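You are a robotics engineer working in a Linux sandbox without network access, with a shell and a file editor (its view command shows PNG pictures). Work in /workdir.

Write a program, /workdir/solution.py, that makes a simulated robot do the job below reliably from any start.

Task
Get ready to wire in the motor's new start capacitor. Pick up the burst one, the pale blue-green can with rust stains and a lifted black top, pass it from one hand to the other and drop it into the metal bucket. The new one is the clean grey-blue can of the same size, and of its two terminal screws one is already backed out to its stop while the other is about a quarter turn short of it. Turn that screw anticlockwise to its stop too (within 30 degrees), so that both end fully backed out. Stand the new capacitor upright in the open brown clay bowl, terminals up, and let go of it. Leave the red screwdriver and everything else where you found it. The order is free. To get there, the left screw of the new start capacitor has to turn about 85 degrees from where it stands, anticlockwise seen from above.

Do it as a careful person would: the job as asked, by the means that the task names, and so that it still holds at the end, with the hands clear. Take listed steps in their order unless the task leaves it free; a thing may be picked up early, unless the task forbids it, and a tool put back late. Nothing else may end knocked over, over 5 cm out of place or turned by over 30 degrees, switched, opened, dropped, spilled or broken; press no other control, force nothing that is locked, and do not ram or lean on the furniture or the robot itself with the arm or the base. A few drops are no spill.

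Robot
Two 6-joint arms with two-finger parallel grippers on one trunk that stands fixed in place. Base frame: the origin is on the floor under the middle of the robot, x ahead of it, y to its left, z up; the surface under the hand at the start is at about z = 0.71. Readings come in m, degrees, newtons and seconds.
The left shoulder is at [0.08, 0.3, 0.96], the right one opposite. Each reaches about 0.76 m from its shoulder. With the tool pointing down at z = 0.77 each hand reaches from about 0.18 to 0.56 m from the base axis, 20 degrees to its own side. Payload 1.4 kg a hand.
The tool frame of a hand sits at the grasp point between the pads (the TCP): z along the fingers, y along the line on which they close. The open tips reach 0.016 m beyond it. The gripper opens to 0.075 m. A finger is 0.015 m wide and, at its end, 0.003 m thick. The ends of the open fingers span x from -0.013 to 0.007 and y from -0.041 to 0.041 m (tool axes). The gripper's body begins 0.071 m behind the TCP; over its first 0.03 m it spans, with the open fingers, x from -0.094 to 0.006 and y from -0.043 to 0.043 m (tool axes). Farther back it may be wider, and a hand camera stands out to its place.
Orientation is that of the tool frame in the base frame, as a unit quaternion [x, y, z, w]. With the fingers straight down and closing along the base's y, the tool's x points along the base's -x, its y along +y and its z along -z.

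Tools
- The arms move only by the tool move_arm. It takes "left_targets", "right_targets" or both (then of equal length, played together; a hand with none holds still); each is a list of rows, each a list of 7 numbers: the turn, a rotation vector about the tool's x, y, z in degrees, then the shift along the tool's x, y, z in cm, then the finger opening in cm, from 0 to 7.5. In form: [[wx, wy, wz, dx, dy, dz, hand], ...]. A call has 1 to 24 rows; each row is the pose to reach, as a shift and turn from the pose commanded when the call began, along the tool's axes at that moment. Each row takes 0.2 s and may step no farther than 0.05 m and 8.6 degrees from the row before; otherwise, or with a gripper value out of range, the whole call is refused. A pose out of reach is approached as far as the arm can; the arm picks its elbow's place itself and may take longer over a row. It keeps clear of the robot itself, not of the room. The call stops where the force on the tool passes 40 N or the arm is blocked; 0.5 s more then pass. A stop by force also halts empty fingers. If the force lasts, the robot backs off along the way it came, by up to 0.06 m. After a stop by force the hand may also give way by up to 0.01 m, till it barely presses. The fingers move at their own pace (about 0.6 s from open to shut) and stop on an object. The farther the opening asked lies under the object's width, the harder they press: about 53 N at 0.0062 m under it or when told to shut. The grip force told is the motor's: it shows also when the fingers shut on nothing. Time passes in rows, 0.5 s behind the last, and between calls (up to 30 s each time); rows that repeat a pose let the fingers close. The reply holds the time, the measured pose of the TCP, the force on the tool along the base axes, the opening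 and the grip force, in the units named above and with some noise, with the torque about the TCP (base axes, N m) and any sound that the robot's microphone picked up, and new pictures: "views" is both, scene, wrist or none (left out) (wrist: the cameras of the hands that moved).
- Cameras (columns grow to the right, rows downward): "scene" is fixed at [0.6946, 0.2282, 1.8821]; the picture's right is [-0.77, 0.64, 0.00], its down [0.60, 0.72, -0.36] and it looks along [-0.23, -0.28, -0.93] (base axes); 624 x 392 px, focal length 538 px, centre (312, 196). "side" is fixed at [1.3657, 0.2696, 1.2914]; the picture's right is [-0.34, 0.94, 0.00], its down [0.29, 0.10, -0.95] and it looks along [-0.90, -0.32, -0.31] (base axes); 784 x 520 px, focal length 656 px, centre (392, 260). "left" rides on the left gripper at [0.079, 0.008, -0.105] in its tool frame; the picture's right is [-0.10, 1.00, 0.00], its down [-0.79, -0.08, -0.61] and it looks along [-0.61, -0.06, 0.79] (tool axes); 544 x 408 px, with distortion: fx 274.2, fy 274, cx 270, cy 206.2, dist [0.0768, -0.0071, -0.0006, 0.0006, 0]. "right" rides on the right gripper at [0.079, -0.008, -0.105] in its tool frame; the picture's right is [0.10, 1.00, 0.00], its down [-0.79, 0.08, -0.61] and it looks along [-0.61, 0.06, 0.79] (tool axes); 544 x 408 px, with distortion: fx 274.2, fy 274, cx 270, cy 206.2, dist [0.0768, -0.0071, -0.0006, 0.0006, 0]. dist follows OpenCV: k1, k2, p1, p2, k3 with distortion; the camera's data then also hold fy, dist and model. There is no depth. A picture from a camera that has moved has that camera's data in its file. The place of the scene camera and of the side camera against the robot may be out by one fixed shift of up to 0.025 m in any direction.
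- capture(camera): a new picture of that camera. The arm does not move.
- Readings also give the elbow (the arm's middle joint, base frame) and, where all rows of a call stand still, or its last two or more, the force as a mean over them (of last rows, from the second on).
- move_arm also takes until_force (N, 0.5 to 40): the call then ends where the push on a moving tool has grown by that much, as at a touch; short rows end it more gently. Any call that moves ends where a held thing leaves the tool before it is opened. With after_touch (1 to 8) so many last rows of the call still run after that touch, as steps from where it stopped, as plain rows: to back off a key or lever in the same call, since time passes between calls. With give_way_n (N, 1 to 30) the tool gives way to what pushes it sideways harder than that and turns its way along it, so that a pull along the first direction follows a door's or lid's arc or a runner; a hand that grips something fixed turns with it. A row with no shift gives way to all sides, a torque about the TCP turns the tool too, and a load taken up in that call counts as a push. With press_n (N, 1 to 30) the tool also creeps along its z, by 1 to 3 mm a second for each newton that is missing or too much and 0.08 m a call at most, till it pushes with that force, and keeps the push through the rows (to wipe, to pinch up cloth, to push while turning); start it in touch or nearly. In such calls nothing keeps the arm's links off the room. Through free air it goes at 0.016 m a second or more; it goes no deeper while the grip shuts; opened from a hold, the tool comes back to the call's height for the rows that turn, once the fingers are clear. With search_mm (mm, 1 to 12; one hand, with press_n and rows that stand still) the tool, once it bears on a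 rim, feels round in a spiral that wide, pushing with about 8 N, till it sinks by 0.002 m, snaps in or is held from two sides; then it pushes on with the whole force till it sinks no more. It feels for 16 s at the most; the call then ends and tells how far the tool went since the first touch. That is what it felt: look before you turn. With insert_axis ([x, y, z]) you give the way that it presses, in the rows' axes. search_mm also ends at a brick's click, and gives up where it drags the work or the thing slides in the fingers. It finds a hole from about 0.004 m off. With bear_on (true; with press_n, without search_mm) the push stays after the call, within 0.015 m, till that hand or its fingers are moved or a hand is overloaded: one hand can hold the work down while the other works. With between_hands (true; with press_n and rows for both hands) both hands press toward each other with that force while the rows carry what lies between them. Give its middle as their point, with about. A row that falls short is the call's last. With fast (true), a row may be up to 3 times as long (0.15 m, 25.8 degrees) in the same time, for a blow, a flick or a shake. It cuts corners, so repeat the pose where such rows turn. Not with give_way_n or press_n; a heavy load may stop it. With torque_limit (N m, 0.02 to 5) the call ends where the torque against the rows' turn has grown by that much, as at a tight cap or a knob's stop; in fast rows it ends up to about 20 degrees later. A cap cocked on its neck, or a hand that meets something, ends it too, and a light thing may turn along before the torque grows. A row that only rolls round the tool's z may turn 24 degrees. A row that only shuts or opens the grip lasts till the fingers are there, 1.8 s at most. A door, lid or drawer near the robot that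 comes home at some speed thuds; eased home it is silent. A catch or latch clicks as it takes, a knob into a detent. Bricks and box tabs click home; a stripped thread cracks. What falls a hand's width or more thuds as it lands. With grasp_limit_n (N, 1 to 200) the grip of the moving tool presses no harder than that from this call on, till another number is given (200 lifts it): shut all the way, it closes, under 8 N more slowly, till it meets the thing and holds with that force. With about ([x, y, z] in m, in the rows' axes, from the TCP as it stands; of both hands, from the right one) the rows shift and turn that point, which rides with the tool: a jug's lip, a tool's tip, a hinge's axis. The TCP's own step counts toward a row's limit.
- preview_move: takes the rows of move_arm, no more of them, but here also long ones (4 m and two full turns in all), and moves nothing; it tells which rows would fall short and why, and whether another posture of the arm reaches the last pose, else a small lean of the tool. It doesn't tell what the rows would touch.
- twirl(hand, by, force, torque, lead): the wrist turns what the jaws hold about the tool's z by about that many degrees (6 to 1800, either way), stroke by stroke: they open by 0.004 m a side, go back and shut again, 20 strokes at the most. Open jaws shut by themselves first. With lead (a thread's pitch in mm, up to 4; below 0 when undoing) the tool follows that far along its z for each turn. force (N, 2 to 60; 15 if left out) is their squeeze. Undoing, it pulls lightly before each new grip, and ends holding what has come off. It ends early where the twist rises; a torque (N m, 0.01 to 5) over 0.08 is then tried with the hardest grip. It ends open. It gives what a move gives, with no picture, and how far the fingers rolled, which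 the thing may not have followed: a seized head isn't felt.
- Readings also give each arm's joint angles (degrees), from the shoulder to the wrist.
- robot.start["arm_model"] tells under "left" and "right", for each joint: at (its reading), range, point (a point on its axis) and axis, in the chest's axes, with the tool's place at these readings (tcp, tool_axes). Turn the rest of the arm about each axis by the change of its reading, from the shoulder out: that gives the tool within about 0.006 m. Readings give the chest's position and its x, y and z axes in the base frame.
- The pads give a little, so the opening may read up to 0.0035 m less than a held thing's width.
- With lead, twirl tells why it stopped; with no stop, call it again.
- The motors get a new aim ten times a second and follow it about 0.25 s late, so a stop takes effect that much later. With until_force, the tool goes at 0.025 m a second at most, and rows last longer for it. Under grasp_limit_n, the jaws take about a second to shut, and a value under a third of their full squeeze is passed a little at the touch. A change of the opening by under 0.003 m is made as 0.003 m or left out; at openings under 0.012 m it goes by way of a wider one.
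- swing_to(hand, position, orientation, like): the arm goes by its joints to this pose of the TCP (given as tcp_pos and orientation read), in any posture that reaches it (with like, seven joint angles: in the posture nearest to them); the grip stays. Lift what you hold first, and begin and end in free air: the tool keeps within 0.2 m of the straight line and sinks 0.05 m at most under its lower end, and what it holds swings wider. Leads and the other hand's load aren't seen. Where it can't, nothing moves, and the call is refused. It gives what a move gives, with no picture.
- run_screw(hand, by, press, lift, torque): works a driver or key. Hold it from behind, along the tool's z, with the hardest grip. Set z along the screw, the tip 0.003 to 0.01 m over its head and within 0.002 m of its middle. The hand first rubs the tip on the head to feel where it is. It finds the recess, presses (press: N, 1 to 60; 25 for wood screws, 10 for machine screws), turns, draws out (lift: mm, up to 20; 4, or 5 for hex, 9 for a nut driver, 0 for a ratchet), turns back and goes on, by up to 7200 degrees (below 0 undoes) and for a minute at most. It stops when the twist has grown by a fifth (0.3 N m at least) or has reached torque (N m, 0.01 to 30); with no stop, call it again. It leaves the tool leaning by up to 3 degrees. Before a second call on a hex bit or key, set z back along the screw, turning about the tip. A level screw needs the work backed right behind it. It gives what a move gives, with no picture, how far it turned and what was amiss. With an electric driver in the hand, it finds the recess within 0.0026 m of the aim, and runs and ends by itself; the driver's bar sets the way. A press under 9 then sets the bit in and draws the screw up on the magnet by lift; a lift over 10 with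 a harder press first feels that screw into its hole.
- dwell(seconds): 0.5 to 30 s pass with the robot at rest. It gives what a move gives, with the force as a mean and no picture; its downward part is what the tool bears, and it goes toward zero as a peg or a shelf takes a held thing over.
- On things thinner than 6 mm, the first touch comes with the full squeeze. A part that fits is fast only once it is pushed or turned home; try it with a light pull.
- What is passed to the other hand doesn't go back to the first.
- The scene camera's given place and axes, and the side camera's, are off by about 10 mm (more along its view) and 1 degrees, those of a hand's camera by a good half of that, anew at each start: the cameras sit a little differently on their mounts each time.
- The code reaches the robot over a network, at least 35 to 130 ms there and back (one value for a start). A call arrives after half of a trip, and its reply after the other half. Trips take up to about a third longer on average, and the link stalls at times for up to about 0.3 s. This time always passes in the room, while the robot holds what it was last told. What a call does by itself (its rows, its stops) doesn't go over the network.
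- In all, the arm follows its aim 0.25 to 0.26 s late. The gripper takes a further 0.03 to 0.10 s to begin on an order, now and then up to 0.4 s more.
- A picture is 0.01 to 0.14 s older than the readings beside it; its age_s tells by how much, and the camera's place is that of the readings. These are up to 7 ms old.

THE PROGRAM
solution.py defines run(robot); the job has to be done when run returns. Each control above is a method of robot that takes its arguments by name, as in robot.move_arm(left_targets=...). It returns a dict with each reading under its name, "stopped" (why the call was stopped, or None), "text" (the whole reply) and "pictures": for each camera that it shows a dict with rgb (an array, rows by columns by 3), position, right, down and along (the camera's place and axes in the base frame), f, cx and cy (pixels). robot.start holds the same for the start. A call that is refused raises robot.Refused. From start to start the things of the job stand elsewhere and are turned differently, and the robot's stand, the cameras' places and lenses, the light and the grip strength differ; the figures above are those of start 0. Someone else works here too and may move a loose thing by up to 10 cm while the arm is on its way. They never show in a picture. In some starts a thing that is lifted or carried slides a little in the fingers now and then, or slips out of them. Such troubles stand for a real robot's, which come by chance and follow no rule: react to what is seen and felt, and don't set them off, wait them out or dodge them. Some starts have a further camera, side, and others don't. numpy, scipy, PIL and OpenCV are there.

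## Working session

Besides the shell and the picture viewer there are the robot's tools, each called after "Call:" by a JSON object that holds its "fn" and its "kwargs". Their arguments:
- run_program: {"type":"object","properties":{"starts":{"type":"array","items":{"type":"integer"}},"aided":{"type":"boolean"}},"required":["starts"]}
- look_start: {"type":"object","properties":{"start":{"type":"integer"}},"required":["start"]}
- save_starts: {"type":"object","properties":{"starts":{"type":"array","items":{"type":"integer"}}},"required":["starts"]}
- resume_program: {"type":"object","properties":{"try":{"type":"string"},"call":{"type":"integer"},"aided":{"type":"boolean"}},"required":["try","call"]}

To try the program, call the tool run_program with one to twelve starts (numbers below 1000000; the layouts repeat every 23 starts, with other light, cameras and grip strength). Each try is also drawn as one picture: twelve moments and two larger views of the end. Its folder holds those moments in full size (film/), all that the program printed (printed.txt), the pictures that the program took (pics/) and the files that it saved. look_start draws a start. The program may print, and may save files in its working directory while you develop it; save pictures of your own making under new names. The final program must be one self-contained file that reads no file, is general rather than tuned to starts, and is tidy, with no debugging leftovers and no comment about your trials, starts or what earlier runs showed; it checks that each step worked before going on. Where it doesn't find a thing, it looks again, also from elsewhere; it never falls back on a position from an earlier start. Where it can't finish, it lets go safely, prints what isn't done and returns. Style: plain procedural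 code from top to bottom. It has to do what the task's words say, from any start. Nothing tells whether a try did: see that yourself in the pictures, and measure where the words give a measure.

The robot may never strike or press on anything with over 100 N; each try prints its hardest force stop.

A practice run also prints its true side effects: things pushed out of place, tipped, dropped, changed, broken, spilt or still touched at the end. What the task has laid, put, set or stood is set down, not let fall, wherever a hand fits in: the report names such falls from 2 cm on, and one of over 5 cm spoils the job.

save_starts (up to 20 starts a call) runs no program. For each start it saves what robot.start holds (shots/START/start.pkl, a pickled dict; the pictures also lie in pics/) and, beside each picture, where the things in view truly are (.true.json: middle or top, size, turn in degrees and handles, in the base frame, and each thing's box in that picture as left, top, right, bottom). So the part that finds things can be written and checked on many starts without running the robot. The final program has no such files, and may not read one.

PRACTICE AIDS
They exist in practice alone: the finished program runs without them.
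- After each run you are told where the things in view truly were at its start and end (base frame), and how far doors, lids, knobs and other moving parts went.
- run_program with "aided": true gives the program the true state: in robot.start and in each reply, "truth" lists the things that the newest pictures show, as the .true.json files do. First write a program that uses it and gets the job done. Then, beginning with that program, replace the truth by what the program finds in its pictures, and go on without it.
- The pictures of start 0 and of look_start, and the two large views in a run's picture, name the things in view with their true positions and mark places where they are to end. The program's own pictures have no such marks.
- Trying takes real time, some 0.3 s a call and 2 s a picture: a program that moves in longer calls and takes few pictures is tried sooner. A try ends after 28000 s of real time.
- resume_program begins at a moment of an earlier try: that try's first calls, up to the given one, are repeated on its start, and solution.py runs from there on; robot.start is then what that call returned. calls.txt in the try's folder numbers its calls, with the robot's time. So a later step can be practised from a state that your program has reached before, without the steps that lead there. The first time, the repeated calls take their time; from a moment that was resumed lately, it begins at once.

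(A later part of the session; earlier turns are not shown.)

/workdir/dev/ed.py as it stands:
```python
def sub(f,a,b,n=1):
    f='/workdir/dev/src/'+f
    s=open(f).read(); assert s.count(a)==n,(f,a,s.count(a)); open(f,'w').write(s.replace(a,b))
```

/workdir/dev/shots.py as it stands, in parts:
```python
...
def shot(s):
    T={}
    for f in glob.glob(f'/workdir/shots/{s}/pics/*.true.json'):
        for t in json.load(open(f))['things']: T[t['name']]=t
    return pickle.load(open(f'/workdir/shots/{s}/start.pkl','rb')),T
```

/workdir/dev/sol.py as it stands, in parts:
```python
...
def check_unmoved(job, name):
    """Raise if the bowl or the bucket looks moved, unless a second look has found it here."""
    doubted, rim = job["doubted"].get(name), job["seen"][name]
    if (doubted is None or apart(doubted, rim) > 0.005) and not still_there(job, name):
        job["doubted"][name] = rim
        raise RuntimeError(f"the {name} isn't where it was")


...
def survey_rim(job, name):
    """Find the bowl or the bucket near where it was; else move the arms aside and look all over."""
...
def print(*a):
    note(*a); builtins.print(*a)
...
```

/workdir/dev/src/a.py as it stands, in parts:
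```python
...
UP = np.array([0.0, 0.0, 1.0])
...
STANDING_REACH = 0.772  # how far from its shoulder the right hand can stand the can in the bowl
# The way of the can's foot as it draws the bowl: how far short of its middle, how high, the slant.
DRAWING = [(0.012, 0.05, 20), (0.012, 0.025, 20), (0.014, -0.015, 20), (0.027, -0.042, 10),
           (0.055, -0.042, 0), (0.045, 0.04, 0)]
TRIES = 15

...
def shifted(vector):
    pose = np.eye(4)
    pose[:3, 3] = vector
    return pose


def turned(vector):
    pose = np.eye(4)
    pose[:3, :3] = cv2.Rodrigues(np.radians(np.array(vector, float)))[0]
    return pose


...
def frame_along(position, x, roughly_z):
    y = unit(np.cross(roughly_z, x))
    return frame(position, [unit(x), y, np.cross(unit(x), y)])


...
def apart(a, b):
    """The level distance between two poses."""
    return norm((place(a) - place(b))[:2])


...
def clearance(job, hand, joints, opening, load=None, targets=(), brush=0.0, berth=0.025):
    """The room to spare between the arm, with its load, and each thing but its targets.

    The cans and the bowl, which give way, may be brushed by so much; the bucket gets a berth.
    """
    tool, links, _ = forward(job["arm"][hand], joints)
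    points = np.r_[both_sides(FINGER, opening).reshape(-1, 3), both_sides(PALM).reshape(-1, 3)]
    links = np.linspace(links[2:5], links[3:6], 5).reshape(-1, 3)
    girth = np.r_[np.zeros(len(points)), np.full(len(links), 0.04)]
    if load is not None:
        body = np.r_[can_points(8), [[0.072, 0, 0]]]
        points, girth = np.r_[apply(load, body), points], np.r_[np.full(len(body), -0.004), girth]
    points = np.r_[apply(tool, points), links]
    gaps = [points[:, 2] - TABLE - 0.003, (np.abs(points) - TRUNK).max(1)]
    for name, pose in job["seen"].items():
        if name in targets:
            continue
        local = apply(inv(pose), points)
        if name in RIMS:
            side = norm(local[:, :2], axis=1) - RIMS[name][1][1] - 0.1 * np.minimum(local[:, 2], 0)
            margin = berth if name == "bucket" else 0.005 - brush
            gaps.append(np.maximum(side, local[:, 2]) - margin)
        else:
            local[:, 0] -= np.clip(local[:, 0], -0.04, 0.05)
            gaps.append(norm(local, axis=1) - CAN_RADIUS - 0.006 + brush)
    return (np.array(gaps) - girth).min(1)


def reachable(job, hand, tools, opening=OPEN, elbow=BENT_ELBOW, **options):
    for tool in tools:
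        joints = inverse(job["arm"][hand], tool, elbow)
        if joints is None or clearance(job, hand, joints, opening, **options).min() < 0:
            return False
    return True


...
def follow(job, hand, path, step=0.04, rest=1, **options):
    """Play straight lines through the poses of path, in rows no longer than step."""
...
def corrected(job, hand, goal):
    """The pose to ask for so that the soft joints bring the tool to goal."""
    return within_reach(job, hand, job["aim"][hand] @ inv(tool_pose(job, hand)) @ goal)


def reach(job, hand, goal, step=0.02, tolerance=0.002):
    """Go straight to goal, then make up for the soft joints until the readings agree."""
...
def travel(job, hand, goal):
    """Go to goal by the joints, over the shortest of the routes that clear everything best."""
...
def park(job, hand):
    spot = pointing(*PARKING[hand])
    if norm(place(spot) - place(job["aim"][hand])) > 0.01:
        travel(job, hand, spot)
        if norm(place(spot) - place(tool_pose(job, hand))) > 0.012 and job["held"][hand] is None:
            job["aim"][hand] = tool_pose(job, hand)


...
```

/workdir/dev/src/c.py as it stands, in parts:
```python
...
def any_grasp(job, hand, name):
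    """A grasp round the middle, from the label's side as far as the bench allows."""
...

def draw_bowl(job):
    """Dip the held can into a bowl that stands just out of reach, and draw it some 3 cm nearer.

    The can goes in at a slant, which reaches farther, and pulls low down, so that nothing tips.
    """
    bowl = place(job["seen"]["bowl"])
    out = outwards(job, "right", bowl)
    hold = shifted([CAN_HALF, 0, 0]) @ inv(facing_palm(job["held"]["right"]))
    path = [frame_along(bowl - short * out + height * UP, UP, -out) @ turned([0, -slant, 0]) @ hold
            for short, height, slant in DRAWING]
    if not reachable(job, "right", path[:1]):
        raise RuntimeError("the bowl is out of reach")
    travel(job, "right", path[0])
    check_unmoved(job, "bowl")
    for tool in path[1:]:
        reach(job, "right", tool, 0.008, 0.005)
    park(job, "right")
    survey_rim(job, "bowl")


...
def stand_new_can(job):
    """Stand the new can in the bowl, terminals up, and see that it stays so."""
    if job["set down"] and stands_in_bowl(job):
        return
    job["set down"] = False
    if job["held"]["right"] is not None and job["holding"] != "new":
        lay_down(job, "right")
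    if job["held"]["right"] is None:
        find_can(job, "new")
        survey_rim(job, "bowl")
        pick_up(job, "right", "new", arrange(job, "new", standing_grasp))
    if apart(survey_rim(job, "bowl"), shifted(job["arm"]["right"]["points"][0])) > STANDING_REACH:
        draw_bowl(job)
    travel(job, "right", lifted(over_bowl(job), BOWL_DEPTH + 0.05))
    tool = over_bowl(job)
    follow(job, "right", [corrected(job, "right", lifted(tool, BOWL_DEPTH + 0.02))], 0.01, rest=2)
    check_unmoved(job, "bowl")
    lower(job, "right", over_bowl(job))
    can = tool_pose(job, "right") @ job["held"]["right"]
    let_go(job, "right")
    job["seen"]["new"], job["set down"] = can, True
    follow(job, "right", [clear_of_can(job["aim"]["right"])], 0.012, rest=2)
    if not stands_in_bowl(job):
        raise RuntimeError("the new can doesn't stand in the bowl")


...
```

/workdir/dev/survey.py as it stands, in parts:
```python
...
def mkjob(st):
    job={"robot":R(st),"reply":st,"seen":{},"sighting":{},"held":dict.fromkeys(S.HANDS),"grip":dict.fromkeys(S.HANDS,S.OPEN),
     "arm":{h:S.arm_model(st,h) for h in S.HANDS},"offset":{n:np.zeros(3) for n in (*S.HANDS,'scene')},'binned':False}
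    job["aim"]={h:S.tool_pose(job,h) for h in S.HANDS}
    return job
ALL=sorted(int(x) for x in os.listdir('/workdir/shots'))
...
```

View /workdir/runs/036_start4004/film.png

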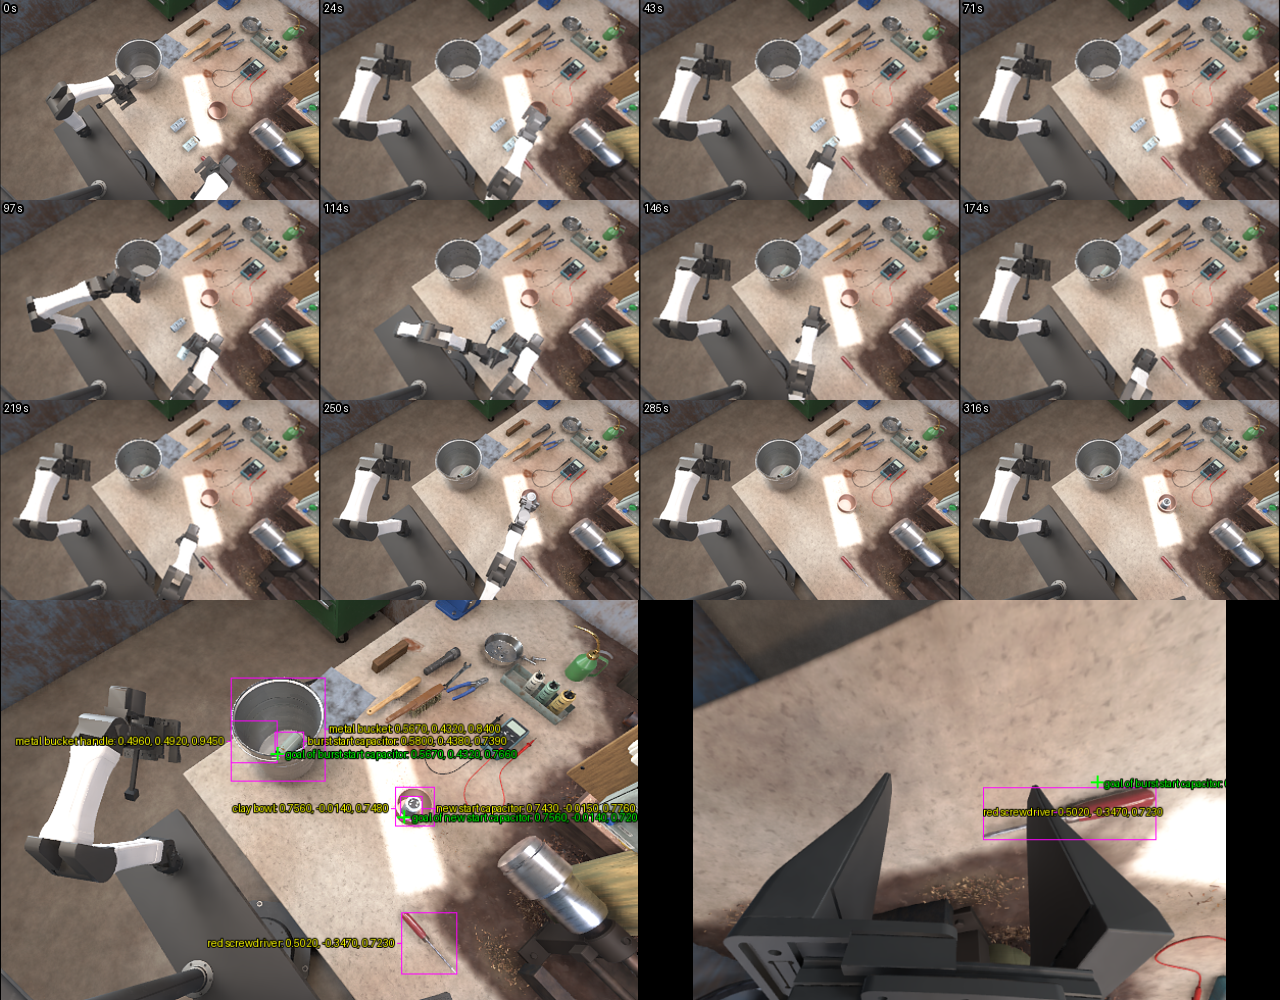

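```bash
cd /workdir/dev; python3 - <<'E'
from ed import sub
sub('c.py','''def draw_bowl(job):
    """Dip the held can into a bowl that stands just out of reach, and draw it some 3 cm nearer.
''','''def draw_bowl(job, excess):
    """Dip the held can into a bowl that stands so much out of reach, and draw it nearer.
''')
sub('c.py','''    path = [frame_along(bowl - short * out + height * UP, UP, -out) @ turned([0, -slant, 0]) @ hold
            for short, height, slant in DRAWING]
    if not reachable(job, "right", path[:1]):
        raise RuntimeError("the bowl is out of reach")
    travel(job, "right", path[0])
    check_unmoved(job, "bowl")
    for tool in path[1:]:
        reach(job, "right", tool, 0.008, 0.005)
    park(job, "right")
''','''    steps = [(0.012, 0.055, 20), (0.012, 0.025, 20), (0.014, -0.015, 20), (0.016, -0.04, 10),
             (0.018 + excess, -0.04, 0), (0.01 + excess, 0.03, 0)]
    path = [frame_along(bowl - short * out + height * UP, UP, -out) @ turned([0, -slant, 0]) @ hold
            for short, height, slant in steps]
    if excess > 0.04 or not reachable(job, "right", path[:1]):
        raise RuntimeError("the bowl is out of reach")
    travel(job, "right", path[0])
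    check_unmoved(job, "bowl")
    for tool in path[1:]:
        follow(job, "right", [corrected(job, "right", tool)], 0.008, rest=2)
    park(job, "right")
''')
sub('c.py','''    if apart(survey_rim(job, "bowl"), shifted(job["arm"]["right"]["points"][0])) > STANDING_REACH:
        draw_bowl(job)
''','''    away = apart(survey_rim(job, "bowl"), shifted(job["arm"]["right"]["points"][0]))
    if away > STANDING_REACH:
        draw_bowl(job, away - STANDING_REACH)
''')
sub('a.py','''# The way of the can's foot as it draws the bowl: how far short of its middle, how high, the slant.
DRAWING = [(0.012, 0.05, 20), (0.012, 0.025, 20), (0.014, -0.015, 20), (0.027, -0.042, 10),
           (0.055, -0.042, 0), (0.045, 0.04, 0)]
''','')
E
cd /workdir; python3 dev/build.py; awk 'length>100' dev/src/[abc].py
```

```text
1667 lines
```

Call:
{"fn": "run_program", "kwargs": {"starts": [4004,2031,4006]}}

```text
start 4004: the program ran to its end; ended at 354 s after 262 calls; force stops 0; side effects: none; picture: runs/037_start4004/film.png
truly, at the start (base frame, m): burst start capacitor middle [0.511, -0.14, 0.735], turned -90.0 degrees; metal bucket middle [0.567, 0.432, 0.84], turned -130.0 degrees; new start capacitor middle [0.529, 0.0, 0.735], turned -90.0 degrees; clay bowl middle [0.77, -0.095, 0.748], turned 135.0 degrees; red screwdriver middle [0.502, -0.347, 0.723], turned -90.0 degrees; metal bucket handle middle [0.496, 0.492, 0.945], turned to 93.0 degrees (shut 93.0, open -93.0); left screw of the burst start capacitor middle [0.567, -0.13, 0.736], turned to 300.0 degrees (shut 0.0, open 1200.0); right screw of the new start capacitor middle [0.583, -0.009, 0.737], turned to 1200.0 degrees (shut 0.0, open 1200.0)
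truly, at the end (base frame, m): burst start capacitor middle [0.601, 0.419, 0.739], turned -27.0 degrees; metal bucket middle [0.57, 0.435, 0.84], turned -130.0 degrees; new start capacitor middle [0.393, -0.186, 0.735], turned -76.0 degrees; clay bowl middle [0.82, -0.009, 0.748], turned 130.0 degrees; metal bucket handle middle [0.499, 0.494, 0.945], turned to 93.0 degrees (shut 93.0, open -93.0); red screwdriver middle [0.502, -0.347, 0.723], turned -90.0 degrees; right screw of the new start capacitor middle [0.447, -0.181, 0.74], turned to 1199.9 degrees (shut 0.0, open 1200.0)
truly, parts that move: metal bucket handle turns from 93 (shut) to -93 (open) degrees: 93 at the start, 93 to 93 on the way, 93 at the end; left screw of the burst start capacitor turns from 0 (shut) to 1200 (open) degrees: 300 at the start, 300 to 300 on the way, 300 at the end; right screw of the new start capacitor turns from 0 (shut) to 1200 (open) degrees: 1200 at the start, 1199.9 to 1200 on the way, 1199.9 at the end; blue reset button slides from 0 (shut) to 6 (open) mm: -0 at the start, -0 to -0 on the way, -0 at the end; green start button slides from 0 (shut) to 6 (open) mm: -0 at the start, -0 to -0 on the way, -0 at the end; left screw of the new start capacitor turns from 0 (shut) to 1200 (open) degrees: 1110 at the start, 1110 to 1200 on the way, 1200 at the end
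get_ready: the bowl was moved
bin_burst_can: stopped in row 5 (right hand): the held thing left the tool; the commanded pose is now the measured one
bin_burst_can: stopped in row 9 (right hand): the held thing left the tool; the commanded pose is now the measured one
Done: the burst capacitor is in the bucket
Done: the new capacitor's left screw is backed out
stand_new_can: the bowl is out of reach
stand_new_can: the bowl is out of reach
stand_new_can: the bowl is out of reach
stand_new_can: the bowl is out of reach
stand_new_can: the bowl is out of reach
stand_new_can: the bowl is out of reach
stand_new_can: the bowl is out of reach
stand_new_can: the bowl is out of reach
stand_new_can: the bowl is out of reach
stand_new_can: the bowl is out of reach
stand_new_can: the bowl is out of reach
stand_new_can: the bowl is out of reach
stand_new_can: the bowl is out of reach
stand_new_can: the bowl is out of reach
stand_new_can: the bowl is out of reach
NOT done: the new capacitor stands in the bowl

start 2031: the program ran to its end; ended at 257 s after 168 calls; force stops 0; side effects: none; picture: runs/037_start2031/film.png
truly, at the start (base frame, m): burst start capacitor middle [0.511, -0.19, 0.735], turned -90.0 degrees; metal bucket middle [0.605, 0.174, 0.84], turned 22.0 degrees; new start capacitor middle [0.529, -0.05, 0.735], turned -90.0 degrees; clay bowl middle [0.7, -0.213, 0.748], turned 18.0 degrees; red screwdriver middle [0.502, -0.397, 0.723], turned -90.0 degrees; right screw of the new start capacitor middle [0.583, -0.059, 0.737], turned to 1200.0 degrees (shut 0.0, open 1200.0); metal bucket handle middle [0.64, 0.088, 0.945], turned to 93.0 degrees (shut 93.0, open -93.0)
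truly, at the end (base frame, m): burst start capacitor middle [0.625, 0.136, 0.739], turned 85.0 degrees; metal bucket middle [0.608, 0.174, 0.84], turned 22.0 degrees; left screw of the new start capacitor middle [0.701, -0.204, 0.829], turned to 1200.0 degrees (shut 0.0, open 1200.0); new start capacitor middle [0.705, -0.213, 0.776], turned -83.0 degrees; clay bowl middle [0.7, -0.213, 0.748], turned 18.0 degrees; red screwdriver middle [0.502, -0.397, 0.723], turned -90.0 degrees; right screw of the new start capacitor middle [0.703, -0.223, 0.829], turned to 1200.0 degrees (shut 0.0, open 1200.0)
truly, parts that move: right screw of the new start capacitor turns from 0 (shut) to 1200 (open) degrees: 1200 at the start, 1200 to 1200 on the way, 1200 at the end; metal bucket handle turns from 93 (shut) to -93 (open) degrees: 93 at the start, 93 to 93 on the way, 93 at the end; left screw of the new start capacitor turns from 0 (shut) to 1200 (open) degrees: 1110 at the start, 1109.9 to 1200 on the way, 1200 at the end; red stop button slides from 0 (shut) to 6 (open) mm: -0 at the start, -0 to -0 on the way, -0 at the end
Done: the burst capacitor is in the bucket
Done: the new capacitor's left screw is backed out
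Done: the new capacitor stands in the bowl

start 4006: the program ran to its end; ended at 291 s after 191 calls; force stops 0; side effects: none; picture: runs/037_start4006/film.png
truly, at the start (base frame, m): burst start capacitor middle [0.511, -0.14, 0.735], turned -90.0 degrees; metal bucket middle [0.473, 0.268, 0.84], turned 68.0 degrees; new start capacitor middle [0.529, 0.0, 0.735], turned -90.0 degrees; clay bowl middle [0.735, -0.14, 0.748], turned 171.0 degrees; metal bucket handle middle [0.559, 0.234, 0.945], turned to 93.0 degrees (shut 93.0, open -93.0); red screwdriver middle [0.502, -0.347, 0.723], turned -90.0 degrees; right screw of the new start capacitor middle [0.583, -0.009, 0.737], turned to 1200.0 degrees (shut 0.0, open 1200.0)
truly, at the end (base frame, m): burst start capacitor middle [0.475, 0.322, 0.739], turned 89.0 degrees; metal bucket middle [0.473, 0.268, 0.84], turned 68.0 degrees; new start capacitor middle [0.734, -0.136, 0.776], turned -76.0 degrees; clay bowl middle [0.735, -0.14, 0.748], turned 171.0 degrees; red screwdriver middle [0.502, -0.347, 0.723], turned -90.0 degrees; metal bucket handle middle [0.559, 0.234, 0.945], turned to 93.0 degrees (shut 93.0, open -93.0)
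truly, parts that move: metal bucket handle turns from 93 (shut) to -93 (open) degrees: 93 at the start, 93 to 93 on the way, 93 at the end; right screw of the new start capacitor turns from 0 (shut) to 1200 (open) degrees: 1200 at the start, 1200 to 1200 on the way, 1200 at the end; left screw of the burst start capacitor turns from 0 (shut) to 1200 (open) degrees: 300 at the start, 300 to 300 on the way, 300 at the end; left screw of the new start capacitor turns from 0 (shut) to 1200 (open) degrees: 1110 at the start, 1109.6 to 1200 on the way, 1200 at the end; blue reset button slides from 0 (shut) to 6 (open) mm: -0 at the start, -0 to -0 on the way, -0 at the end; green start button slides from 0 (shut) to 6 (open) mm: -0 at the start, -0 to -0 on the way, -0 at the end; red stop button slides from 0 (shut) to 6 (open) mm: -0 at the start, -0 to -0 on the way, -0 at the end
bin_burst_can: the can isn't where it was
Done: the burst capacitor is in the bucket
Done: the new capacitor's left screw is backed out
Done: the new capacitor stands in the bowl
```

```bash
cd /workdir; python3 dev/build.py resume 035_start4004 50 "print(attempt(job, stand_new_can, 3)); attempt(job, put_down, 3)"
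```

```text
call 148 /workdir/runs/035_start4004
1673 lines
```

Call:
{"fn": "resume_program", "kwargs": {"try": "035_start4004", "call": 148}}

```text
start 4004: the program ran to its end; ended at 298 s after 47 calls; force stops 0; side effects: none; picture: runs/038_start4004/film.png
truly, at the start (base frame, m): burst start capacitor middle [0.511, -0.14, 0.735], turned -90.0 degrees; metal bucket middle [0.567, 0.432, 0.84], turned -130.0 degrees; new start capacitor middle [0.529, 0.0, 0.735], turned -90.0 degrees; clay bowl middle [0.77, -0.095, 0.748], turned 135.0 degrees; red screwdriver middle [0.502, -0.347, 0.723], turned -90.0 degrees; metal bucket handle middle [0.496, 0.492, 0.945], turned to 93.0 degrees (shut 93.0, open -93.0); left screw of the burst start capacitor middle [0.567, -0.13, 0.736], turned to 300.0 degrees (shut 0.0, open 1200.0); right screw of the new start capacitor middle [0.583, -0.009, 0.737], turned to 1200.0 degrees (shut 0.0, open 1200.0)
truly, at the end (base frame, m): burst start capacitor middle [0.58, 0.438, 0.739], turned -79.0 degrees; metal bucket middle [0.567, 0.432, 0.84], turned -130.0 degrees; new start capacitor middle [0.762, -0.009, 0.776], turned -61.0 degrees; clay bowl middle [0.774, -0.008, 0.748], turned 138.0 degrees; metal bucket handle middle [0.496, 0.492, 0.945], turned to 93.0 degrees (shut 93.0, open -93.0); red screwdriver middle [0.502, -0.347, 0.723], turned -90.0 degrees
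truly, parts that move: metal bucket handle turns from 93 (shut) to -93 (open) degrees: 93 at the start, 93 to 93 on the way, 93 at the end; left screw of the burst start capacitor turns from 0 (shut) to 1200 (open) degrees: 300 at the start, 300 to 300 on the way, 300 at the end; right screw of the new start capacitor turns from 0 (shut) to 1200 (open) degrees: 1200 at the start, 1200 to 1200 on the way, 1200 at the end; left screw of the new start capacitor turns from 0 (shut) to 1200 (open) degrees: 1199.9 at the start, 1199.9 to 1199.9 on the way, 1199.9 at the end; blue reset button slides from 0 (shut) to 6 (open) mm: -0 at the start, -0 to -0 on the way, -0 at the end; green start button slides from 0 (shut) to 6 (open) mm: -0 at the start, -0 to -0 on the way, -0 at the end; meter dial turns from 0 (shut) to 135 (open) degrees: 0 at the start, 0 to 0 on the way, 0 at the end
True
```

```bash
cd /workdir/dev; python3 - <<'E'
from ed import sub
sub('c.py','excess > 0.04 or','excess > 0.045 or')
E
cd /workdir; python3 dev/build.py; cd dev; cat > t29.py <<'E'
from survey import *
import collections,time
rng=np.random.default_rng(1); seen=set(); C=collections.Counter(); t0=time.time()
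for s in ALL:
    if s%23 in seen: continue
    st,T=shot(s)
    if not all(k in T for k in ('clay bowl','metal bucket','new start capacitor')): continue
    seen.add(s%23); job=mkjob(st)
    bowl=np.r_[T['clay bowl']['centre'][:2],0.786]; bucket=np.r_[T['metal bucket']['centre'][:2],0.968]
    c0=np.array(T['new start capacitor']['centre'])
    for a in range(0,360,30):
        p=c0+0.1*np.array([np.cos(np.radians(a)),np.sin(np.radians(a)),0]); yaw=rng.uniform(-25,25)
        if np.linalg.norm((p-bowl)[:2])<0.115 or np.linalg.norm((p-bucket)[:2])<0.165: C['blocked']+=1; continue
        job['seen']={'bowl':S.shifted(bowl),'bucket':S.shifted(bucket),'new':S.shifted(p)@S.turned(S.UP*yaw)@S.turned([rng.uniform(-180,180),0,0])}
        g=S.any_grasp(job,'right','new')
        if g is None: C['none']+=1; print(s%23,a,p.round(3),round(yaw),'bucket',np.linalg.norm((p-bucket)[:2]).round(3),'bowl',np.linalg.norm((p-bowl)[:2]).round(3)); continue
        C[round(np.degrees(np.arcsin(abs(g[0,2]))))]+=1
print(C,time.time()-t0)
E
python3 t29.py
```

```text
1667 lines
0 60 [ 0.579 -0.013  0.735] -9 bucket 0.181 bowl 0.287
4 90 [0.529 0.1   0.735] -3 bucket 0.177 bowl 0.316
7 30 [ 0.616 -0.     0.735] -10 bucket 0.174 bowl 0.229
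Counter({10: 104, 40: 96, 25: 52, 'blocked': 18, 'none': 3, 52: 3}) 12.453426122665405
```

```bash
cd /workdir/dev; python3 - <<'E'
from ed import sub
sub('a.py','''            margin = berth if name == "bucket" else 0.005 - brush
            gaps.append(np.maximum(side, local[:, 2]) - margin)''','''            margin = berth if name == "bucket" else 0.005
            gaps.append(np.maximum(side, local[:, 2]) - margin + brush)''')
sub('a.py','''    The cans and the bowl, which give way, may be brushed by so much; the bucket gets a berth.''','''    The bucket gets a berth. The margins shrink by brush, as a last resort.''')
E
cd /workdir; python3 dev/build.py; cd dev; python3 t29.py
```

```text
1667 lines
Counter({10: 105, 40: 96, 25: 54, 'blocked': 18, 52: 3}) 11.115079641342163
```

Call:
{"fn": "run_program", "kwargs": {"starts": [4011,4012,4013,4014,4015,4016,4017,4018,4019,4020,4021,4022]}}

```text
start 4011: the program ran to its end; ended at 274 s after 178 calls; force stops 0; side effects: none; picture: runs/039_start4011/film.png
truly, at the start (base frame, m): burst start capacitor middle [0.511, -0.24, 0.735], turned -90.0 degrees; metal bucket middle [0.631, 0.252, 0.84], turned 8.0 degrees; left screw of the new start capacitor middle [0.583, -0.09, 0.737], turned to 1110.0 degrees (shut 0.0, open 1200.0); new start capacitor middle [0.529, -0.1, 0.735], turned -90.0 degrees; clay bowl middle [0.665, -0.224, 0.748], turned 3.0 degrees; red screwdriver middle [0.502, -0.447, 0.723], turned -90.0 degrees; metal bucket handle middle [0.644, 0.16, 0.945], turned to 93.0 degrees (shut 93.0, open -93.0)
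truly, at the end (base frame, m): burst start capacitor middle [0.665, 0.24, 0.739], turned 89.0 degrees; metal bucket middle [0.632, 0.252, 0.84], turned 8.0 degrees; left screw of the new start capacitor middle [0.657, -0.211, 0.829], turned to 1200.0 degrees (shut 0.0, open 1200.0); new start capacitor middle [0.662, -0.22, 0.776], turned -78.0 degrees; clay bowl middle [0.665, -0.224, 0.748], turned 3.0 degrees; red screwdriver middle [0.502, -0.447, 0.723], turned -90.0 degrees; right screw of the new start capacitor middle [0.661, -0.23, 0.829], turned to 1200.0 degrees (shut 0.0, open 1200.0)
truly, parts that move: left screw of the new start capacitor turns from 0 (shut) to 1200 (open) degrees: 1110 at the start, 1109.9 to 1200 on the way, 1200 at the end; metal bucket handle turns from 93 (shut) to -93 (open) degrees: 93 at the start, 93 to 93 on the way, 93 at the end; right screw of the new start capacitor turns from 0 (shut) to 1200 (open) degrees: 1200 at the start, 1200 to 1200 on the way, 1200 at the end; blue reset button slides from 0 (shut) to 6 (open) mm: -0 at the start, -0 to -0 on the way, -0 at the end; green start button slides from 0 (shut) to 6 (open) mm: -0 at the start, -0 to -0 on the way, -0 at the end
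Done: the burst capacitor is in the bucket
turn_screw: the can isn't where it was
Done: the new capacitor's left screw is backed out
Done: the new capacitor stands in the bowl

start 4012: the program ran to its end; ended at 256 s after 170 calls; force stops 0; side effects: none; picture: runs/039_start4012/film.png
truly, at the start (base frame, m): burst start capacitor middle [0.511, -0.24, 0.735], turned -90.0 degrees; metal bucket middle [0.492, 0.245, 0.84], turned -176.0 degrees; new start capacitor middle [0.529, -0.1, 0.735], turned -90.0 degrees; clay bowl middle [0.766, -0.047, 0.748], turned -64.0 degrees; red screwdriver middle [0.502, -0.447, 0.723], turned -90.0 degrees; metal bucket handle middle [0.485, 0.337, 0.945], turned to 93.0 degrees (shut 93.0, open -93.0)
truly, at the end (base frame, m): burst start capacitor middle [0.527, 0.252, 0.739], turned -93.0 degrees; metal bucket middle [0.492, 0.245, 0.84], turned -176.0 degrees; new start capacitor middle [0.767, -0.043, 0.776], turned -69.0 degrees; clay bowl middle [0.766, -0.047, 0.748], turned -64.0 degrees; red screwdriver middle [0.502, -0.447, 0.723], turned -90.0 degrees; metal bucket handle middle [0.486, 0.337, 0.945], turned to 93.0 degrees (shut 93.0, open -93.0)
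truly, parts that move: metal bucket handle turns from 93 (shut) to -93 (open) degrees: 93 at the start, 93 to 93 on the way, 93 at the end; right screw of the new start capacitor turns from 0 (shut) to 1200 (open) degrees: 1200 at the start, 1200 to 1200 on the way, 1200 at the end; left screw of the new start capacitor turns from 0 (shut) to 1200 (open) degrees: 1110 at the start, 1109.9 to 1200 on the way, 1200 at the end
Done: the burst capacitor is in the bucket
Done: the new capacitor's left screw is backed out
Done: the new capacitor stands in the bowl

start 4013: the program ran to its end; ended at 288 s after 192 calls; force stops 0; side effects: clay dish was pushed out of place; picture: runs/039_start4013/film.png
truly, at the start (base frame, m): burst start capacitor middle [0.511, -0.24, 0.735], turned -90.0 degrees; metal bucket middle [0.498, 0.185, 0.84], turned 1.0 degrees; new start capacitor middle [0.529, -0.1, 0.735], turned -90.0 degrees; clay bowl middle [0.768, -0.043, 0.748], turned -40.0 degrees; red screwdriver middle [0.502, -0.447, 0.723], turned -90.0 degrees; metal bucket handle middle [0.5, 0.092, 0.945], turned to 93.0 degrees (shut 93.0, open -93.0)
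truly, at the end (base frame, m): burst start capacitor middle [0.482, 0.186, 0.739], turned -97.0 degrees; metal bucket middle [0.501, 0.184, 0.84], turned 1.0 degrees; left screw of the new start capacitor middle [0.7, -0.201, 0.829], turned to 1199.9 degrees (shut 0.0, open 1200.0); new start capacitor middle [0.704, -0.21, 0.776], turned -82.0 degrees; clay bowl middle [0.7, -0.207, 0.748], turned -54.0 degrees; red screwdriver middle [0.502, -0.447, 0.723], turned -90.0 degrees
truly, parts that move: metal bucket handle turns from 93 (shut) to -93 (open) degrees: 93 at the start, 93 to 93 on the way, 93 at the end; right screw of the new start capacitor turns from 0 (shut) to 1200 (open) degrees: 1200 at the start, 1200 to 1200 on the way, 1200 at the end; left screw of the new start capacitor turns from 0 (shut) to 1200 (open) degrees: 1110 at the start, 1110 to 1200 on the way, 1199.9 at the end; blue reset button slides from 0 (shut) to 6 (open) mm: -0 at the start, -0 to -0 on the way, -0 at the end; green start button slides from 0 (shut) to 6 (open) mm: -0 at the start, -0 to -0 on the way, -0 at the end
bin_burst_can: stopped in row 4 (right hand): the held thing left the tool; the commanded pose is now the measured one
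Done: the burst capacitor is in the bucket
Done: the new capacitor's left screw is backed out
stand_new_can: the bowl isn't where it was
Done: the new capacitor stands in the bowl

start 4014: the program ran to its end; ended at 312 s after 215 calls; force stops 0; side effects: none; picture: runs/039_start4014/film.png
truly, at the start (base frame, m): burst start capacitor middle [0.511, -0.19, 0.735], turned -90.0 degrees; metal bucket middle [0.625, 0.312, 0.84], turned -148.0 degrees; new start capacitor middle [0.529, -0.05, 0.735], turned -90.0 degrees; clay bowl middle [0.706, -0.119, 0.748], turned 35.0 degrees; red screwdriver middle [0.502, -0.397, 0.723], turned -90.0 degrees; left screw of the burst start capacitor middle [0.567, -0.18, 0.736], turned to 300.0 degrees (shut 0.0, open 1200.0); metal bucket handle middle [0.576, 0.39, 0.945], turned to 93.0 degrees (shut 93.0, open -93.0)
truly, at the end (base frame, m): burst start capacitor middle [0.662, 0.309, 0.739], turned -100.0 degrees; metal bucket middle [0.627, 0.311, 0.84], turned -148.0 degrees; new start capacitor middle [0.705, -0.114, 0.776], turned -74.0 degrees; clay bowl middle [0.706, -0.119, 0.748], turned 35.0 degrees; red screwdriver middle [0.502, -0.397, 0.723], turned -90.0 degrees; metal bucket handle middle [0.577, 0.389, 0.945], turned to 93.0 degrees (shut 93.0, open -93.0)
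truly, parts that move: left screw of the burst start capacitor turns from 0 (shut) to 1200 (open) degrees: 300 at the start, 300 to 300 on the way, 300 at the end; metal bucket handle turns from 93 (shut) to -93 (open) degrees: 93 at the start, 93 to 93 on the way, 93 at the end; right screw of the new start capacitor turns from 0 (shut) to 1200 (open) degrees: 1200 at the start, 1200 to 1200 on the way, 1200 at the end; left screw of the new start capacitor turns from 0 (shut) to 1200 (open) degrees: 1110 at the start, 1109.5 to 1200 on the way, 1200 at the end; blue reset button slides from 0 (shut) to 6 (open) mm: -0 at the start, -0 to -0 on the way, -0 at the end; green start button slides from 0 (shut) to 6 (open) mm: -0 at the start, -0 to -0 on the way, -0 at the end
Done: the burst capacitor is in the bucket
Done: the new capacitor's left screw is backed out
stand_new_can: stopped in row 7 (right hand): the held thing left the tool; the commanded pose is now the measured one
Done: the new capacitor stands in the bowl

start 4015: the program ran to its end; ended at 312 s after 210 calls; force stops 0; side effects: none; picture: runs/039_start4015/film.png
truly, at the start (base frame, m): burst start capacitor middle [0.511, -0.14, 0.735], turned -90.0 degrees; metal bucket middle [0.549, 0.393, 0.84], turned -132.0 degrees; new start capacitor middle [0.529, 0.0, 0.735], turned -90.0 degrees; clay bowl middle [0.725, 0.023, 0.748], turned -135.0 degrees; red screwdriver middle [0.502, -0.347, 0.723], turned -90.0 degrees; metal bucket handle middle [0.48, 0.455, 0.945], turned to 93.0 degrees (shut 93.0, open -93.0); left screw of the burst start capacitor middle [0.567, -0.13, 0.736], turned to 300.0 degrees (shut 0.0, open 1200.0); right screw of the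 new start capacitor middle [0.583, -0.009, 0.737], turned to 1200.0 degrees (shut 0.0, open 1200.0)
truly, at the end (base frame, m): burst start capacitor middle [0.623, 0.411, 0.775], turned -127.0 degrees; metal bucket middle [0.552, 0.394, 0.84], turned -132.0 degrees; new start capacitor middle [0.732, 0.021, 0.776], turned -65.0 degrees; clay bowl middle [0.725, 0.023, 0.748], turned -135.0 degrees; metal bucket handle middle [0.483, 0.456, 0.945], turned to 93.0 degrees (shut 93.0, open -93.0); red screwdriver middle [0.502, -0.347, 0.723], turned -90.0 degrees
truly, parts that move: metal bucket handle turns from 93 (shut) to -93 (open) degrees: 93 at the start, 93 to 93 on the way, 93 at the end; left screw of the burst start capacitor turns from 0 (shut) to 1200 (open) degrees: 300 at the start, 300 to 300 on the way, 300 at the end; right screw of the new start capacitor turns from 0 (shut) to 1200 (open) degrees: 1200 at the start, 1200 to 1200 on the way, 1200 at the end; left screw of the new start capacitor turns from 0 (shut) to 1200 (open) degrees: 1110 at the start, 1109.9 to 1200 on the way, 1200 at the end
Done: the burst capacitor is in the bucket
turn_screw: stopped in row 6 (right hand): the held thing left the tool; the commanded pose is now the measured one
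Done: the new capacitor's left screw is backed out
Done: the new capacitor stands in the bowl

start 4016: the program ran to its end; ended at 260 s after 167 calls; force stops 0; side effects: none; picture: runs/039_start4016/film.png
truly, at the start (base frame, m): burst start capacitor middle [0.511, -0.19, 0.735], turned -90.0 degrees; metal bucket middle [0.627, 0.158, 0.84], turned 85.0 degrees; left screw of the new start capacitor middle [0.583, -0.04, 0.737], turned to 1110.0 degrees (shut 0.0, open 1200.0); new start capacitor middle [0.529, -0.05, 0.735], turned -90.0 degrees; clay bowl middle [0.707, -0.148, 0.748], turned 94.0 degrees; red screwdriver middle [0.502, -0.397, 0.723], turned -90.0 degrees; right screw of the new start capacitor middle [0.583, -0.059, 0.737], turned to 1200.0 degrees (shut 0.0, open 1200.0); metal bucket handle middle [0.719, 0.15, 0.945], turned to 93.0 degrees (shut 93.0, open -93.0)
truly, at the end (base frame, m): burst start capacitor middle [0.661, 0.171, 0.739], turned -118.0 degrees; metal bucket middle [0.63, 0.156, 0.84], turned 85.0 degrees; new start capacitor middle [0.71, -0.147, 0.776], turned -77.0 degrees; clay bowl middle [0.707, -0.148, 0.748], turned 94.0 degrees; red screwdriver middle [0.502, -0.397, 0.723], turned -90.0 degrees
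truly, parts that move: left screw of the new start capacitor turns from 0 (shut) to 1200 (open) degrees: 1110 at the start, 1110 to 1200 on the way, 1200 at the end; right screw of the new start capacitor turns from 0 (shut) to 1200 (open) degrees: 1200 at the start, 1200 to 1200 on the way, 1200 at the end; metal bucket handle turns from 93 (shut) to -93 (open) degrees: 93 at the start, 93 to 93 on the way, 93 at the end; blue reset button slides from 0 (shut) to 6 (open) mm: -0 at the start, -0 to -0 on the way, -0 at the end; green start button slides from 0 (shut) to 6 (open) mm: -0 at the start, -0 to -0 on the way, -0 at the end
Done: the burst capacitor is in the bucket
Done: the new capacitor's left screw is backed out
Done: the new capacitor stands in the bowl

start 4017: the program ran to its end; ended at 243 s after 164 calls; force stops 0; side effects: none; picture: runs/039_start4017/film.png
truly, at the start (base frame, m): burst start capacitor middle [0.511, -0.19, 0.735], turned -90.0 degrees; metal bucket middle [0.628, 0.308, 0.84], turned 159.0 degrees; new start capacitor middle [0.529, -0.05, 0.735], turned -90.0 degrees; clay bowl middle [0.716, -0.214, 0.748], turned -113.0 degrees; red screwdriver middle [0.502, -0.397, 0.723], turned -90.0 degrees; right screw of the new start capacitor middle [0.583, -0.059, 0.737], turned to 1200.0 degrees (shut 0.0, open 1200.0); metal bucket handle middle [0.662, 0.394, 0.945], turned to 93.0 degrees (shut 93.0, open -93.0)
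truly, at the end (base frame, m): burst start capacitor middle [0.659, 0.312, 0.739], turned -81.0 degrees; metal bucket middle [0.629, 0.308, 0.84], turned 159.0 degrees; left screw of the new start capacitor middle [0.72, -0.197, 0.829], turned to 1200.0 degrees (shut 0.0, open 1200.0); new start capacitor middle [0.723, -0.206, 0.776], turned -82.0 degrees; clay bowl middle [0.716, -0.214, 0.748], turned -113.0 degrees; red screwdriver middle [0.502, -0.397, 0.723], turned -90.0 degrees; metal bucket handle middle [0.663, 0.394, 0.945], turned to 93.0 degrees (shut 93.0, open -93.0)
truly, parts that move: right screw of the new start capacitor turns from 0 (shut) to 1200 (open) degrees: 1200 at the start, 1200 to 1200 on the way, 1200 at the end; metal bucket handle turns from 93 (shut) to -93 (open) degrees: 93 at the start, 93 to 93 on the way, 93 at the end; blue reset button slides from 0 (shut) to 6 (open) mm: -0 at the start, -0 to -0 on the way, -0 at the end; green start button slides from 0 (shut) to 6 (open) mm: -0 at the start, -0 to -0 on the way, -0 at the end; left screw of the new start capacitor turns from 0 (shut) to 1200 (open) degrees: 1110 at the start, 1109.5 to 1200 on the way, 1200 at the end; red stop button slides from 0 (shut) to 6 (open) mm: -0 at the start, -0 to -0 on the way, -0 at the end
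Done: the burst capacitor is in the bucket
Done: the new capacitor's left screw is backed out
Done: the new capacitor stands in the bowl

start 4018: the program ran to its end; ended at 246 s after 164 calls; force stops 0; side effects: none; picture: runs/039_start4018/film.png
truly, at the start (base frame, m): burst start capacitor middle [0.511, -0.19, 0.735], turned -90.0 degrees; metal bucket middle [0.623, 0.352, 0.84], turned 119.0 degrees; new start capacitor middle [0.529, -0.05, 0.735], turned -90.0 degrees; clay bowl middle [0.792, -0.096, 0.748], turned -119.0 degrees; red screwdriver middle [0.502, -0.397, 0.723], turned -90.0 degrees; right screw of the new start capacitor middle [0.583, -0.059, 0.737], turned to 1200.0 degrees (shut 0.0, open 1200.0); metal bucket handle middle [0.704, 0.396, 0.945], turned to 93.0 degrees (shut 93.0, open -93.0)
truly, at the end (base frame, m): burst start capacitor middle [0.631, 0.371, 0.739], turned -88.0 degrees; metal bucket middle [0.625, 0.352, 0.84], turned 119.0 degrees; new start capacitor middle [0.787, -0.097, 0.776], turned -76.0 degrees; clay bowl middle [0.792, -0.096, 0.748], turned -118.0 degrees; red screwdriver middle [0.502, -0.397, 0.723], turned -90.0 degrees
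truly, parts that move: right screw of the new start capacitor turns from 0 (shut) to 1200 (open) degrees: 1200 at the start, 1200 to 1200 on the way, 1200 at the end; metal bucket handle turns from 93 (shut) to -93 (open) degrees: 93 at the start, 93 to 93 on the way, 93 at the end; left screw of the burst start capacitor turns from 0 (shut) to 1200 (open) degrees: 300 at the start, 300 to 300 on the way, 300 at the end; left screw of the new start capacitor turns from 0 (shut) to 1200 (open) degrees: 1110 at the start, 1109.9 to 1200 on the way, 1200 at the end; meter dial turns from 0 (shut) to 135 (open) degrees: 0 at the start, 0 to 0 on the way, 0 at the end
Done: the burst capacitor is in the bucket
Done: the new capacitor's left screw is backed out
Done: the new capacitor stands in the bowl

start 4019: the program ran to its end; ended at 267 s after 174 calls; force stops 0; side effects: none; picture: runs/039_start4019/film.png
truly, at the start (base frame, m): burst start capacitor middle [0.561, -0.24, 0.735], turned -90.0 degrees; metal bucket middle [0.612, 0.209, 0.84], turned -41.0 degrees; new start capacitor middle [0.579, -0.1, 0.735], turned -90.0 degrees; clay bowl middle [0.818, -0.227, 0.748], turned 56.0 degrees; red screwdriver middle [0.552, -0.447, 0.723], turned -90.0 degrees; metal bucket handle middle [0.551, 0.139, 0.945], turned to 93.0 degrees (shut 93.0, open -93.0)
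truly, at the end (base frame, m): burst start capacitor middle [0.609, 0.152, 0.739], turned 86.0 degrees; metal bucket middle [0.616, 0.209, 0.84], turned -41.0 degrees; new start capacitor middle [0.819, -0.226, 0.776], turned -84.0 degrees; clay bowl middle [0.818, -0.227, 0.748], turned 56.0 degrees; red screwdriver middle [0.552, -0.447, 0.723], turned -90.0 degrees
truly, parts that move: metal bucket handle turns from 93 (shut) to -93 (open) degrees: 93 at the start, 93 to 93 on the way, 93 at the end; right screw of the new start capacitor turns from 0 (shut) to 1200 (open) degrees: 1200 at the start, 1200 to 1200 on the way, 1200 at the end; left screw of the new start capacitor turns from 0 (shut) to 1200 (open) degrees: 1110 at the start, 1110 to 1200 on the way, 1200 at the end; blue reset button slides from 0 (shut) to 6 (open) mm: -0 at the start, -0 to -0 on the way, -0 at the end; green start button slides from 0 (shut) to 6 (open) mm: -0 at the start, -0 to -0 on the way, -0 at the end; red stop button slides from 0 (shut) to 6 (open) mm: -0 at the start, -0 to -0 on the way, -0 at the end
Done: the burst capacitor is in the bucket
Done: the new capacitor's left screw is backed out
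Done: the new capacitor stands in the bowl

start 4020: the program ran to its end; ended at 339 s after 221 calls; force stops 0; side effects: none; picture: runs/039_start4020/film.png
truly, at the start (base frame, m): burst start capacitor middle [0.511, -0.24, 0.735], turned -90.0 degrees; metal bucket middle [0.454, 0.213, 0.84], turned 141.0 degrees; new start capacitor middle [0.529, -0.1, 0.735], turned -90.0 degrees; clay bowl middle [0.749, -0.026, 0.748], turned 128.0 degrees; metal bucket handle middle [0.513, 0.285, 0.945], turned to 93.0 degrees (shut 93.0, open -93.0); red screwdriver middle [0.502, -0.447, 0.723], turned -90.0 degrees
truly, at the end (base frame, m): burst start capacitor middle [0.458, 0.185, 0.739], turned 80.0 degrees; metal bucket middle [0.455, 0.213, 0.84], turned 141.0 degrees; new start capacitor middle [0.75, -0.027, 0.776], turned 132.0 degrees; clay bowl middle [0.749, -0.026, 0.748], turned 128.0 degrees; red screwdriver middle [0.502, -0.447, 0.723], turned -90.0 degrees; metal bucket handle middle [0.514, 0.285, 0.945], turned to 93.0 degrees (shut 93.0, open -93.0)
truly, parts that move: metal bucket handle turns from 93 (shut) to -93 (open) degrees: 93 at the start, 93 to 93 on the way, 93 at the end; right screw of the new start capacitor turns from 0 (shut) to 1200 (open) degrees: 1200 at the start, 1200 to 1200 on the way, 1200 at the end; left screw of the new start capacitor turns from 0 (shut) to 1200 (open) degrees: 1110 at the start, 1109.9 to 1200 on the way, 1200 at the end
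Done: the burst capacitor is in the bucket
Done: the new capacitor's left screw is backed out
stand_new_can: stopped in row 4 (right hand): the held thing left the tool; the commanded pose is now the measured one
stand_new_can: the can isn't where it was
stand_new_can: stopped in row 4 (right hand): the held thing left the tool; the commanded pose is now the measured one
Done: the new capacitor stands in the bowl

start 4021: the program ran to its end; ended at 270 s after 180 calls; force stops 0; side effects: none; picture: runs/039_start4021/film.png
truly, at the start (base frame, m): burst start capacitor middle [0.511, -0.19, 0.735], turned -90.0 degrees; metal bucket middle [0.64, 0.282, 0.84], turned -178.0 degrees; new start capacitor middle [0.529, -0.05, 0.735], turned -90.0 degrees; clay bowl middle [0.744, -0.051, 0.748], turned -5.0 degrees; red screwdriver middle [0.502, -0.397, 0.723], turned -90.0 degrees; right screw of the new start capacitor middle [0.583, -0.059, 0.737], turned to 1200.0 degrees (shut 0.0, open 1200.0); metal bucket handle middle [0.637, 0.375, 0.945], turned to 93.0 degrees (shut 93.0, open -93.0)
truly, at the end (base frame, m): burst start capacitor middle [0.673, 0.322, 0.739], turned -118.0 degrees; metal bucket middle [0.642, 0.281, 0.84], turned -178.0 degrees; new start capacitor middle [0.744, -0.045, 0.776], turned -67.0 degrees; clay bowl middle [0.744, -0.051, 0.748], turned -5.0 degrees; red screwdriver middle [0.502, -0.397, 0.723], turned -90.0 degrees; metal bucket handle middle [0.639, 0.373, 0.945], turned to 93.0 degrees (shut 93.0, open -93.0)
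truly, parts that move: right screw of the new start capacitor turns from 0 (shut) to 1200 (open) degrees: 1200 at the start, 1200 to 1200 on the way, 1200 at the end; metal bucket handle turns from 93 (shut) to -93 (open) degrees: 93 at the start, 93 to 93 on the way, 93 at the end; left screw of the burst start capacitor turns from 0 (shut) to 1200 (open) degrees: 300 at the start, 300 to 300 on the way, 300 at the end; right screw of the burst start capacitor turns from 0 (shut) to 1200 (open) degrees: 300 at the start, 300 to 300 on the way, 300 at the end; left screw of the new start capacitor turns from 0 (shut) to 1200 (open) degrees: 1110 at the start, 1109.4 to 1200 on the way, 1200 at the end
bin_burst_can: the can isn't where it was
Done: the burst capacitor is in the bucket
Done: the new capacitor's left screw is backed out
Done: the new capacitor stands in the bowl

start 4022: the program ran to its end; ended at 256 s after 168 calls; force stops 0; side effects: none; picture: runs/039_start4022/film.png
truly, at the start (base frame, m): burst start capacitor middle [0.561, -0.24, 0.735], turned -90.0 degrees; metal bucket middle [0.585, 0.188, 0.84], turned -5.0 degrees; new start capacitor middle [0.579, -0.1, 0.735], turned -90.0 degrees; clay bowl middle [0.721, -0.288, 0.748], turned 25.0 degrees; red screwdriver middle [0.552, -0.447, 0.723], turned -90.0 degrees; metal bucket handle middle [0.576, 0.096, 0.945], turned to 93.0 degrees (shut 93.0, open -93.0)
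truly, at the end (base frame, m): burst start capacitor middle [0.595, 0.185, 0.739], turned -103.0 degrees; metal bucket middle [0.585, 0.188, 0.84], turned -5.0 degrees; left screw of the new start capacitor middle [0.728, -0.27, 0.829], turned to 1200.0 degrees (shut 0.0, open 1200.0); new start capacitor middle [0.731, -0.279, 0.776], turned -89.0 degrees; clay bowl middle [0.721, -0.288, 0.748], turned 25.0 degrees; red screwdriver middle [0.552, -0.447, 0.723], turned -90.0 degrees; right screw of the new start capacitor middle [0.729, -0.289, 0.829], turned to 1200.0 degrees (shut 0.0, open 1200.0)
truly, parts that move: metal bucket handle turns from 93 (shut) to -93 (open) degrees: 93 at the start, 93 to 93 on the way, 93 at the end; right screw of the new start capacitor turns from 0 (shut) to 1200 (open) degrees: 1200 at the start, 1200 to 1200 on the way, 1200 at the end; left screw of the new start capacitor turns from 0 (shut) to 1200 (open) degrees: 1110 at the start, 1109.9 to 1200 on the way, 1200 at the end; red stop button slides from 0 (shut) to 6 (open) mm: -0 at the start, -0 to -0 on the way, -0 at the end
Done: the burst capacitor is in the bucket
Done: the new capacitor's left screw is backed out
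Done: the new capacitor stands in the bowl
```

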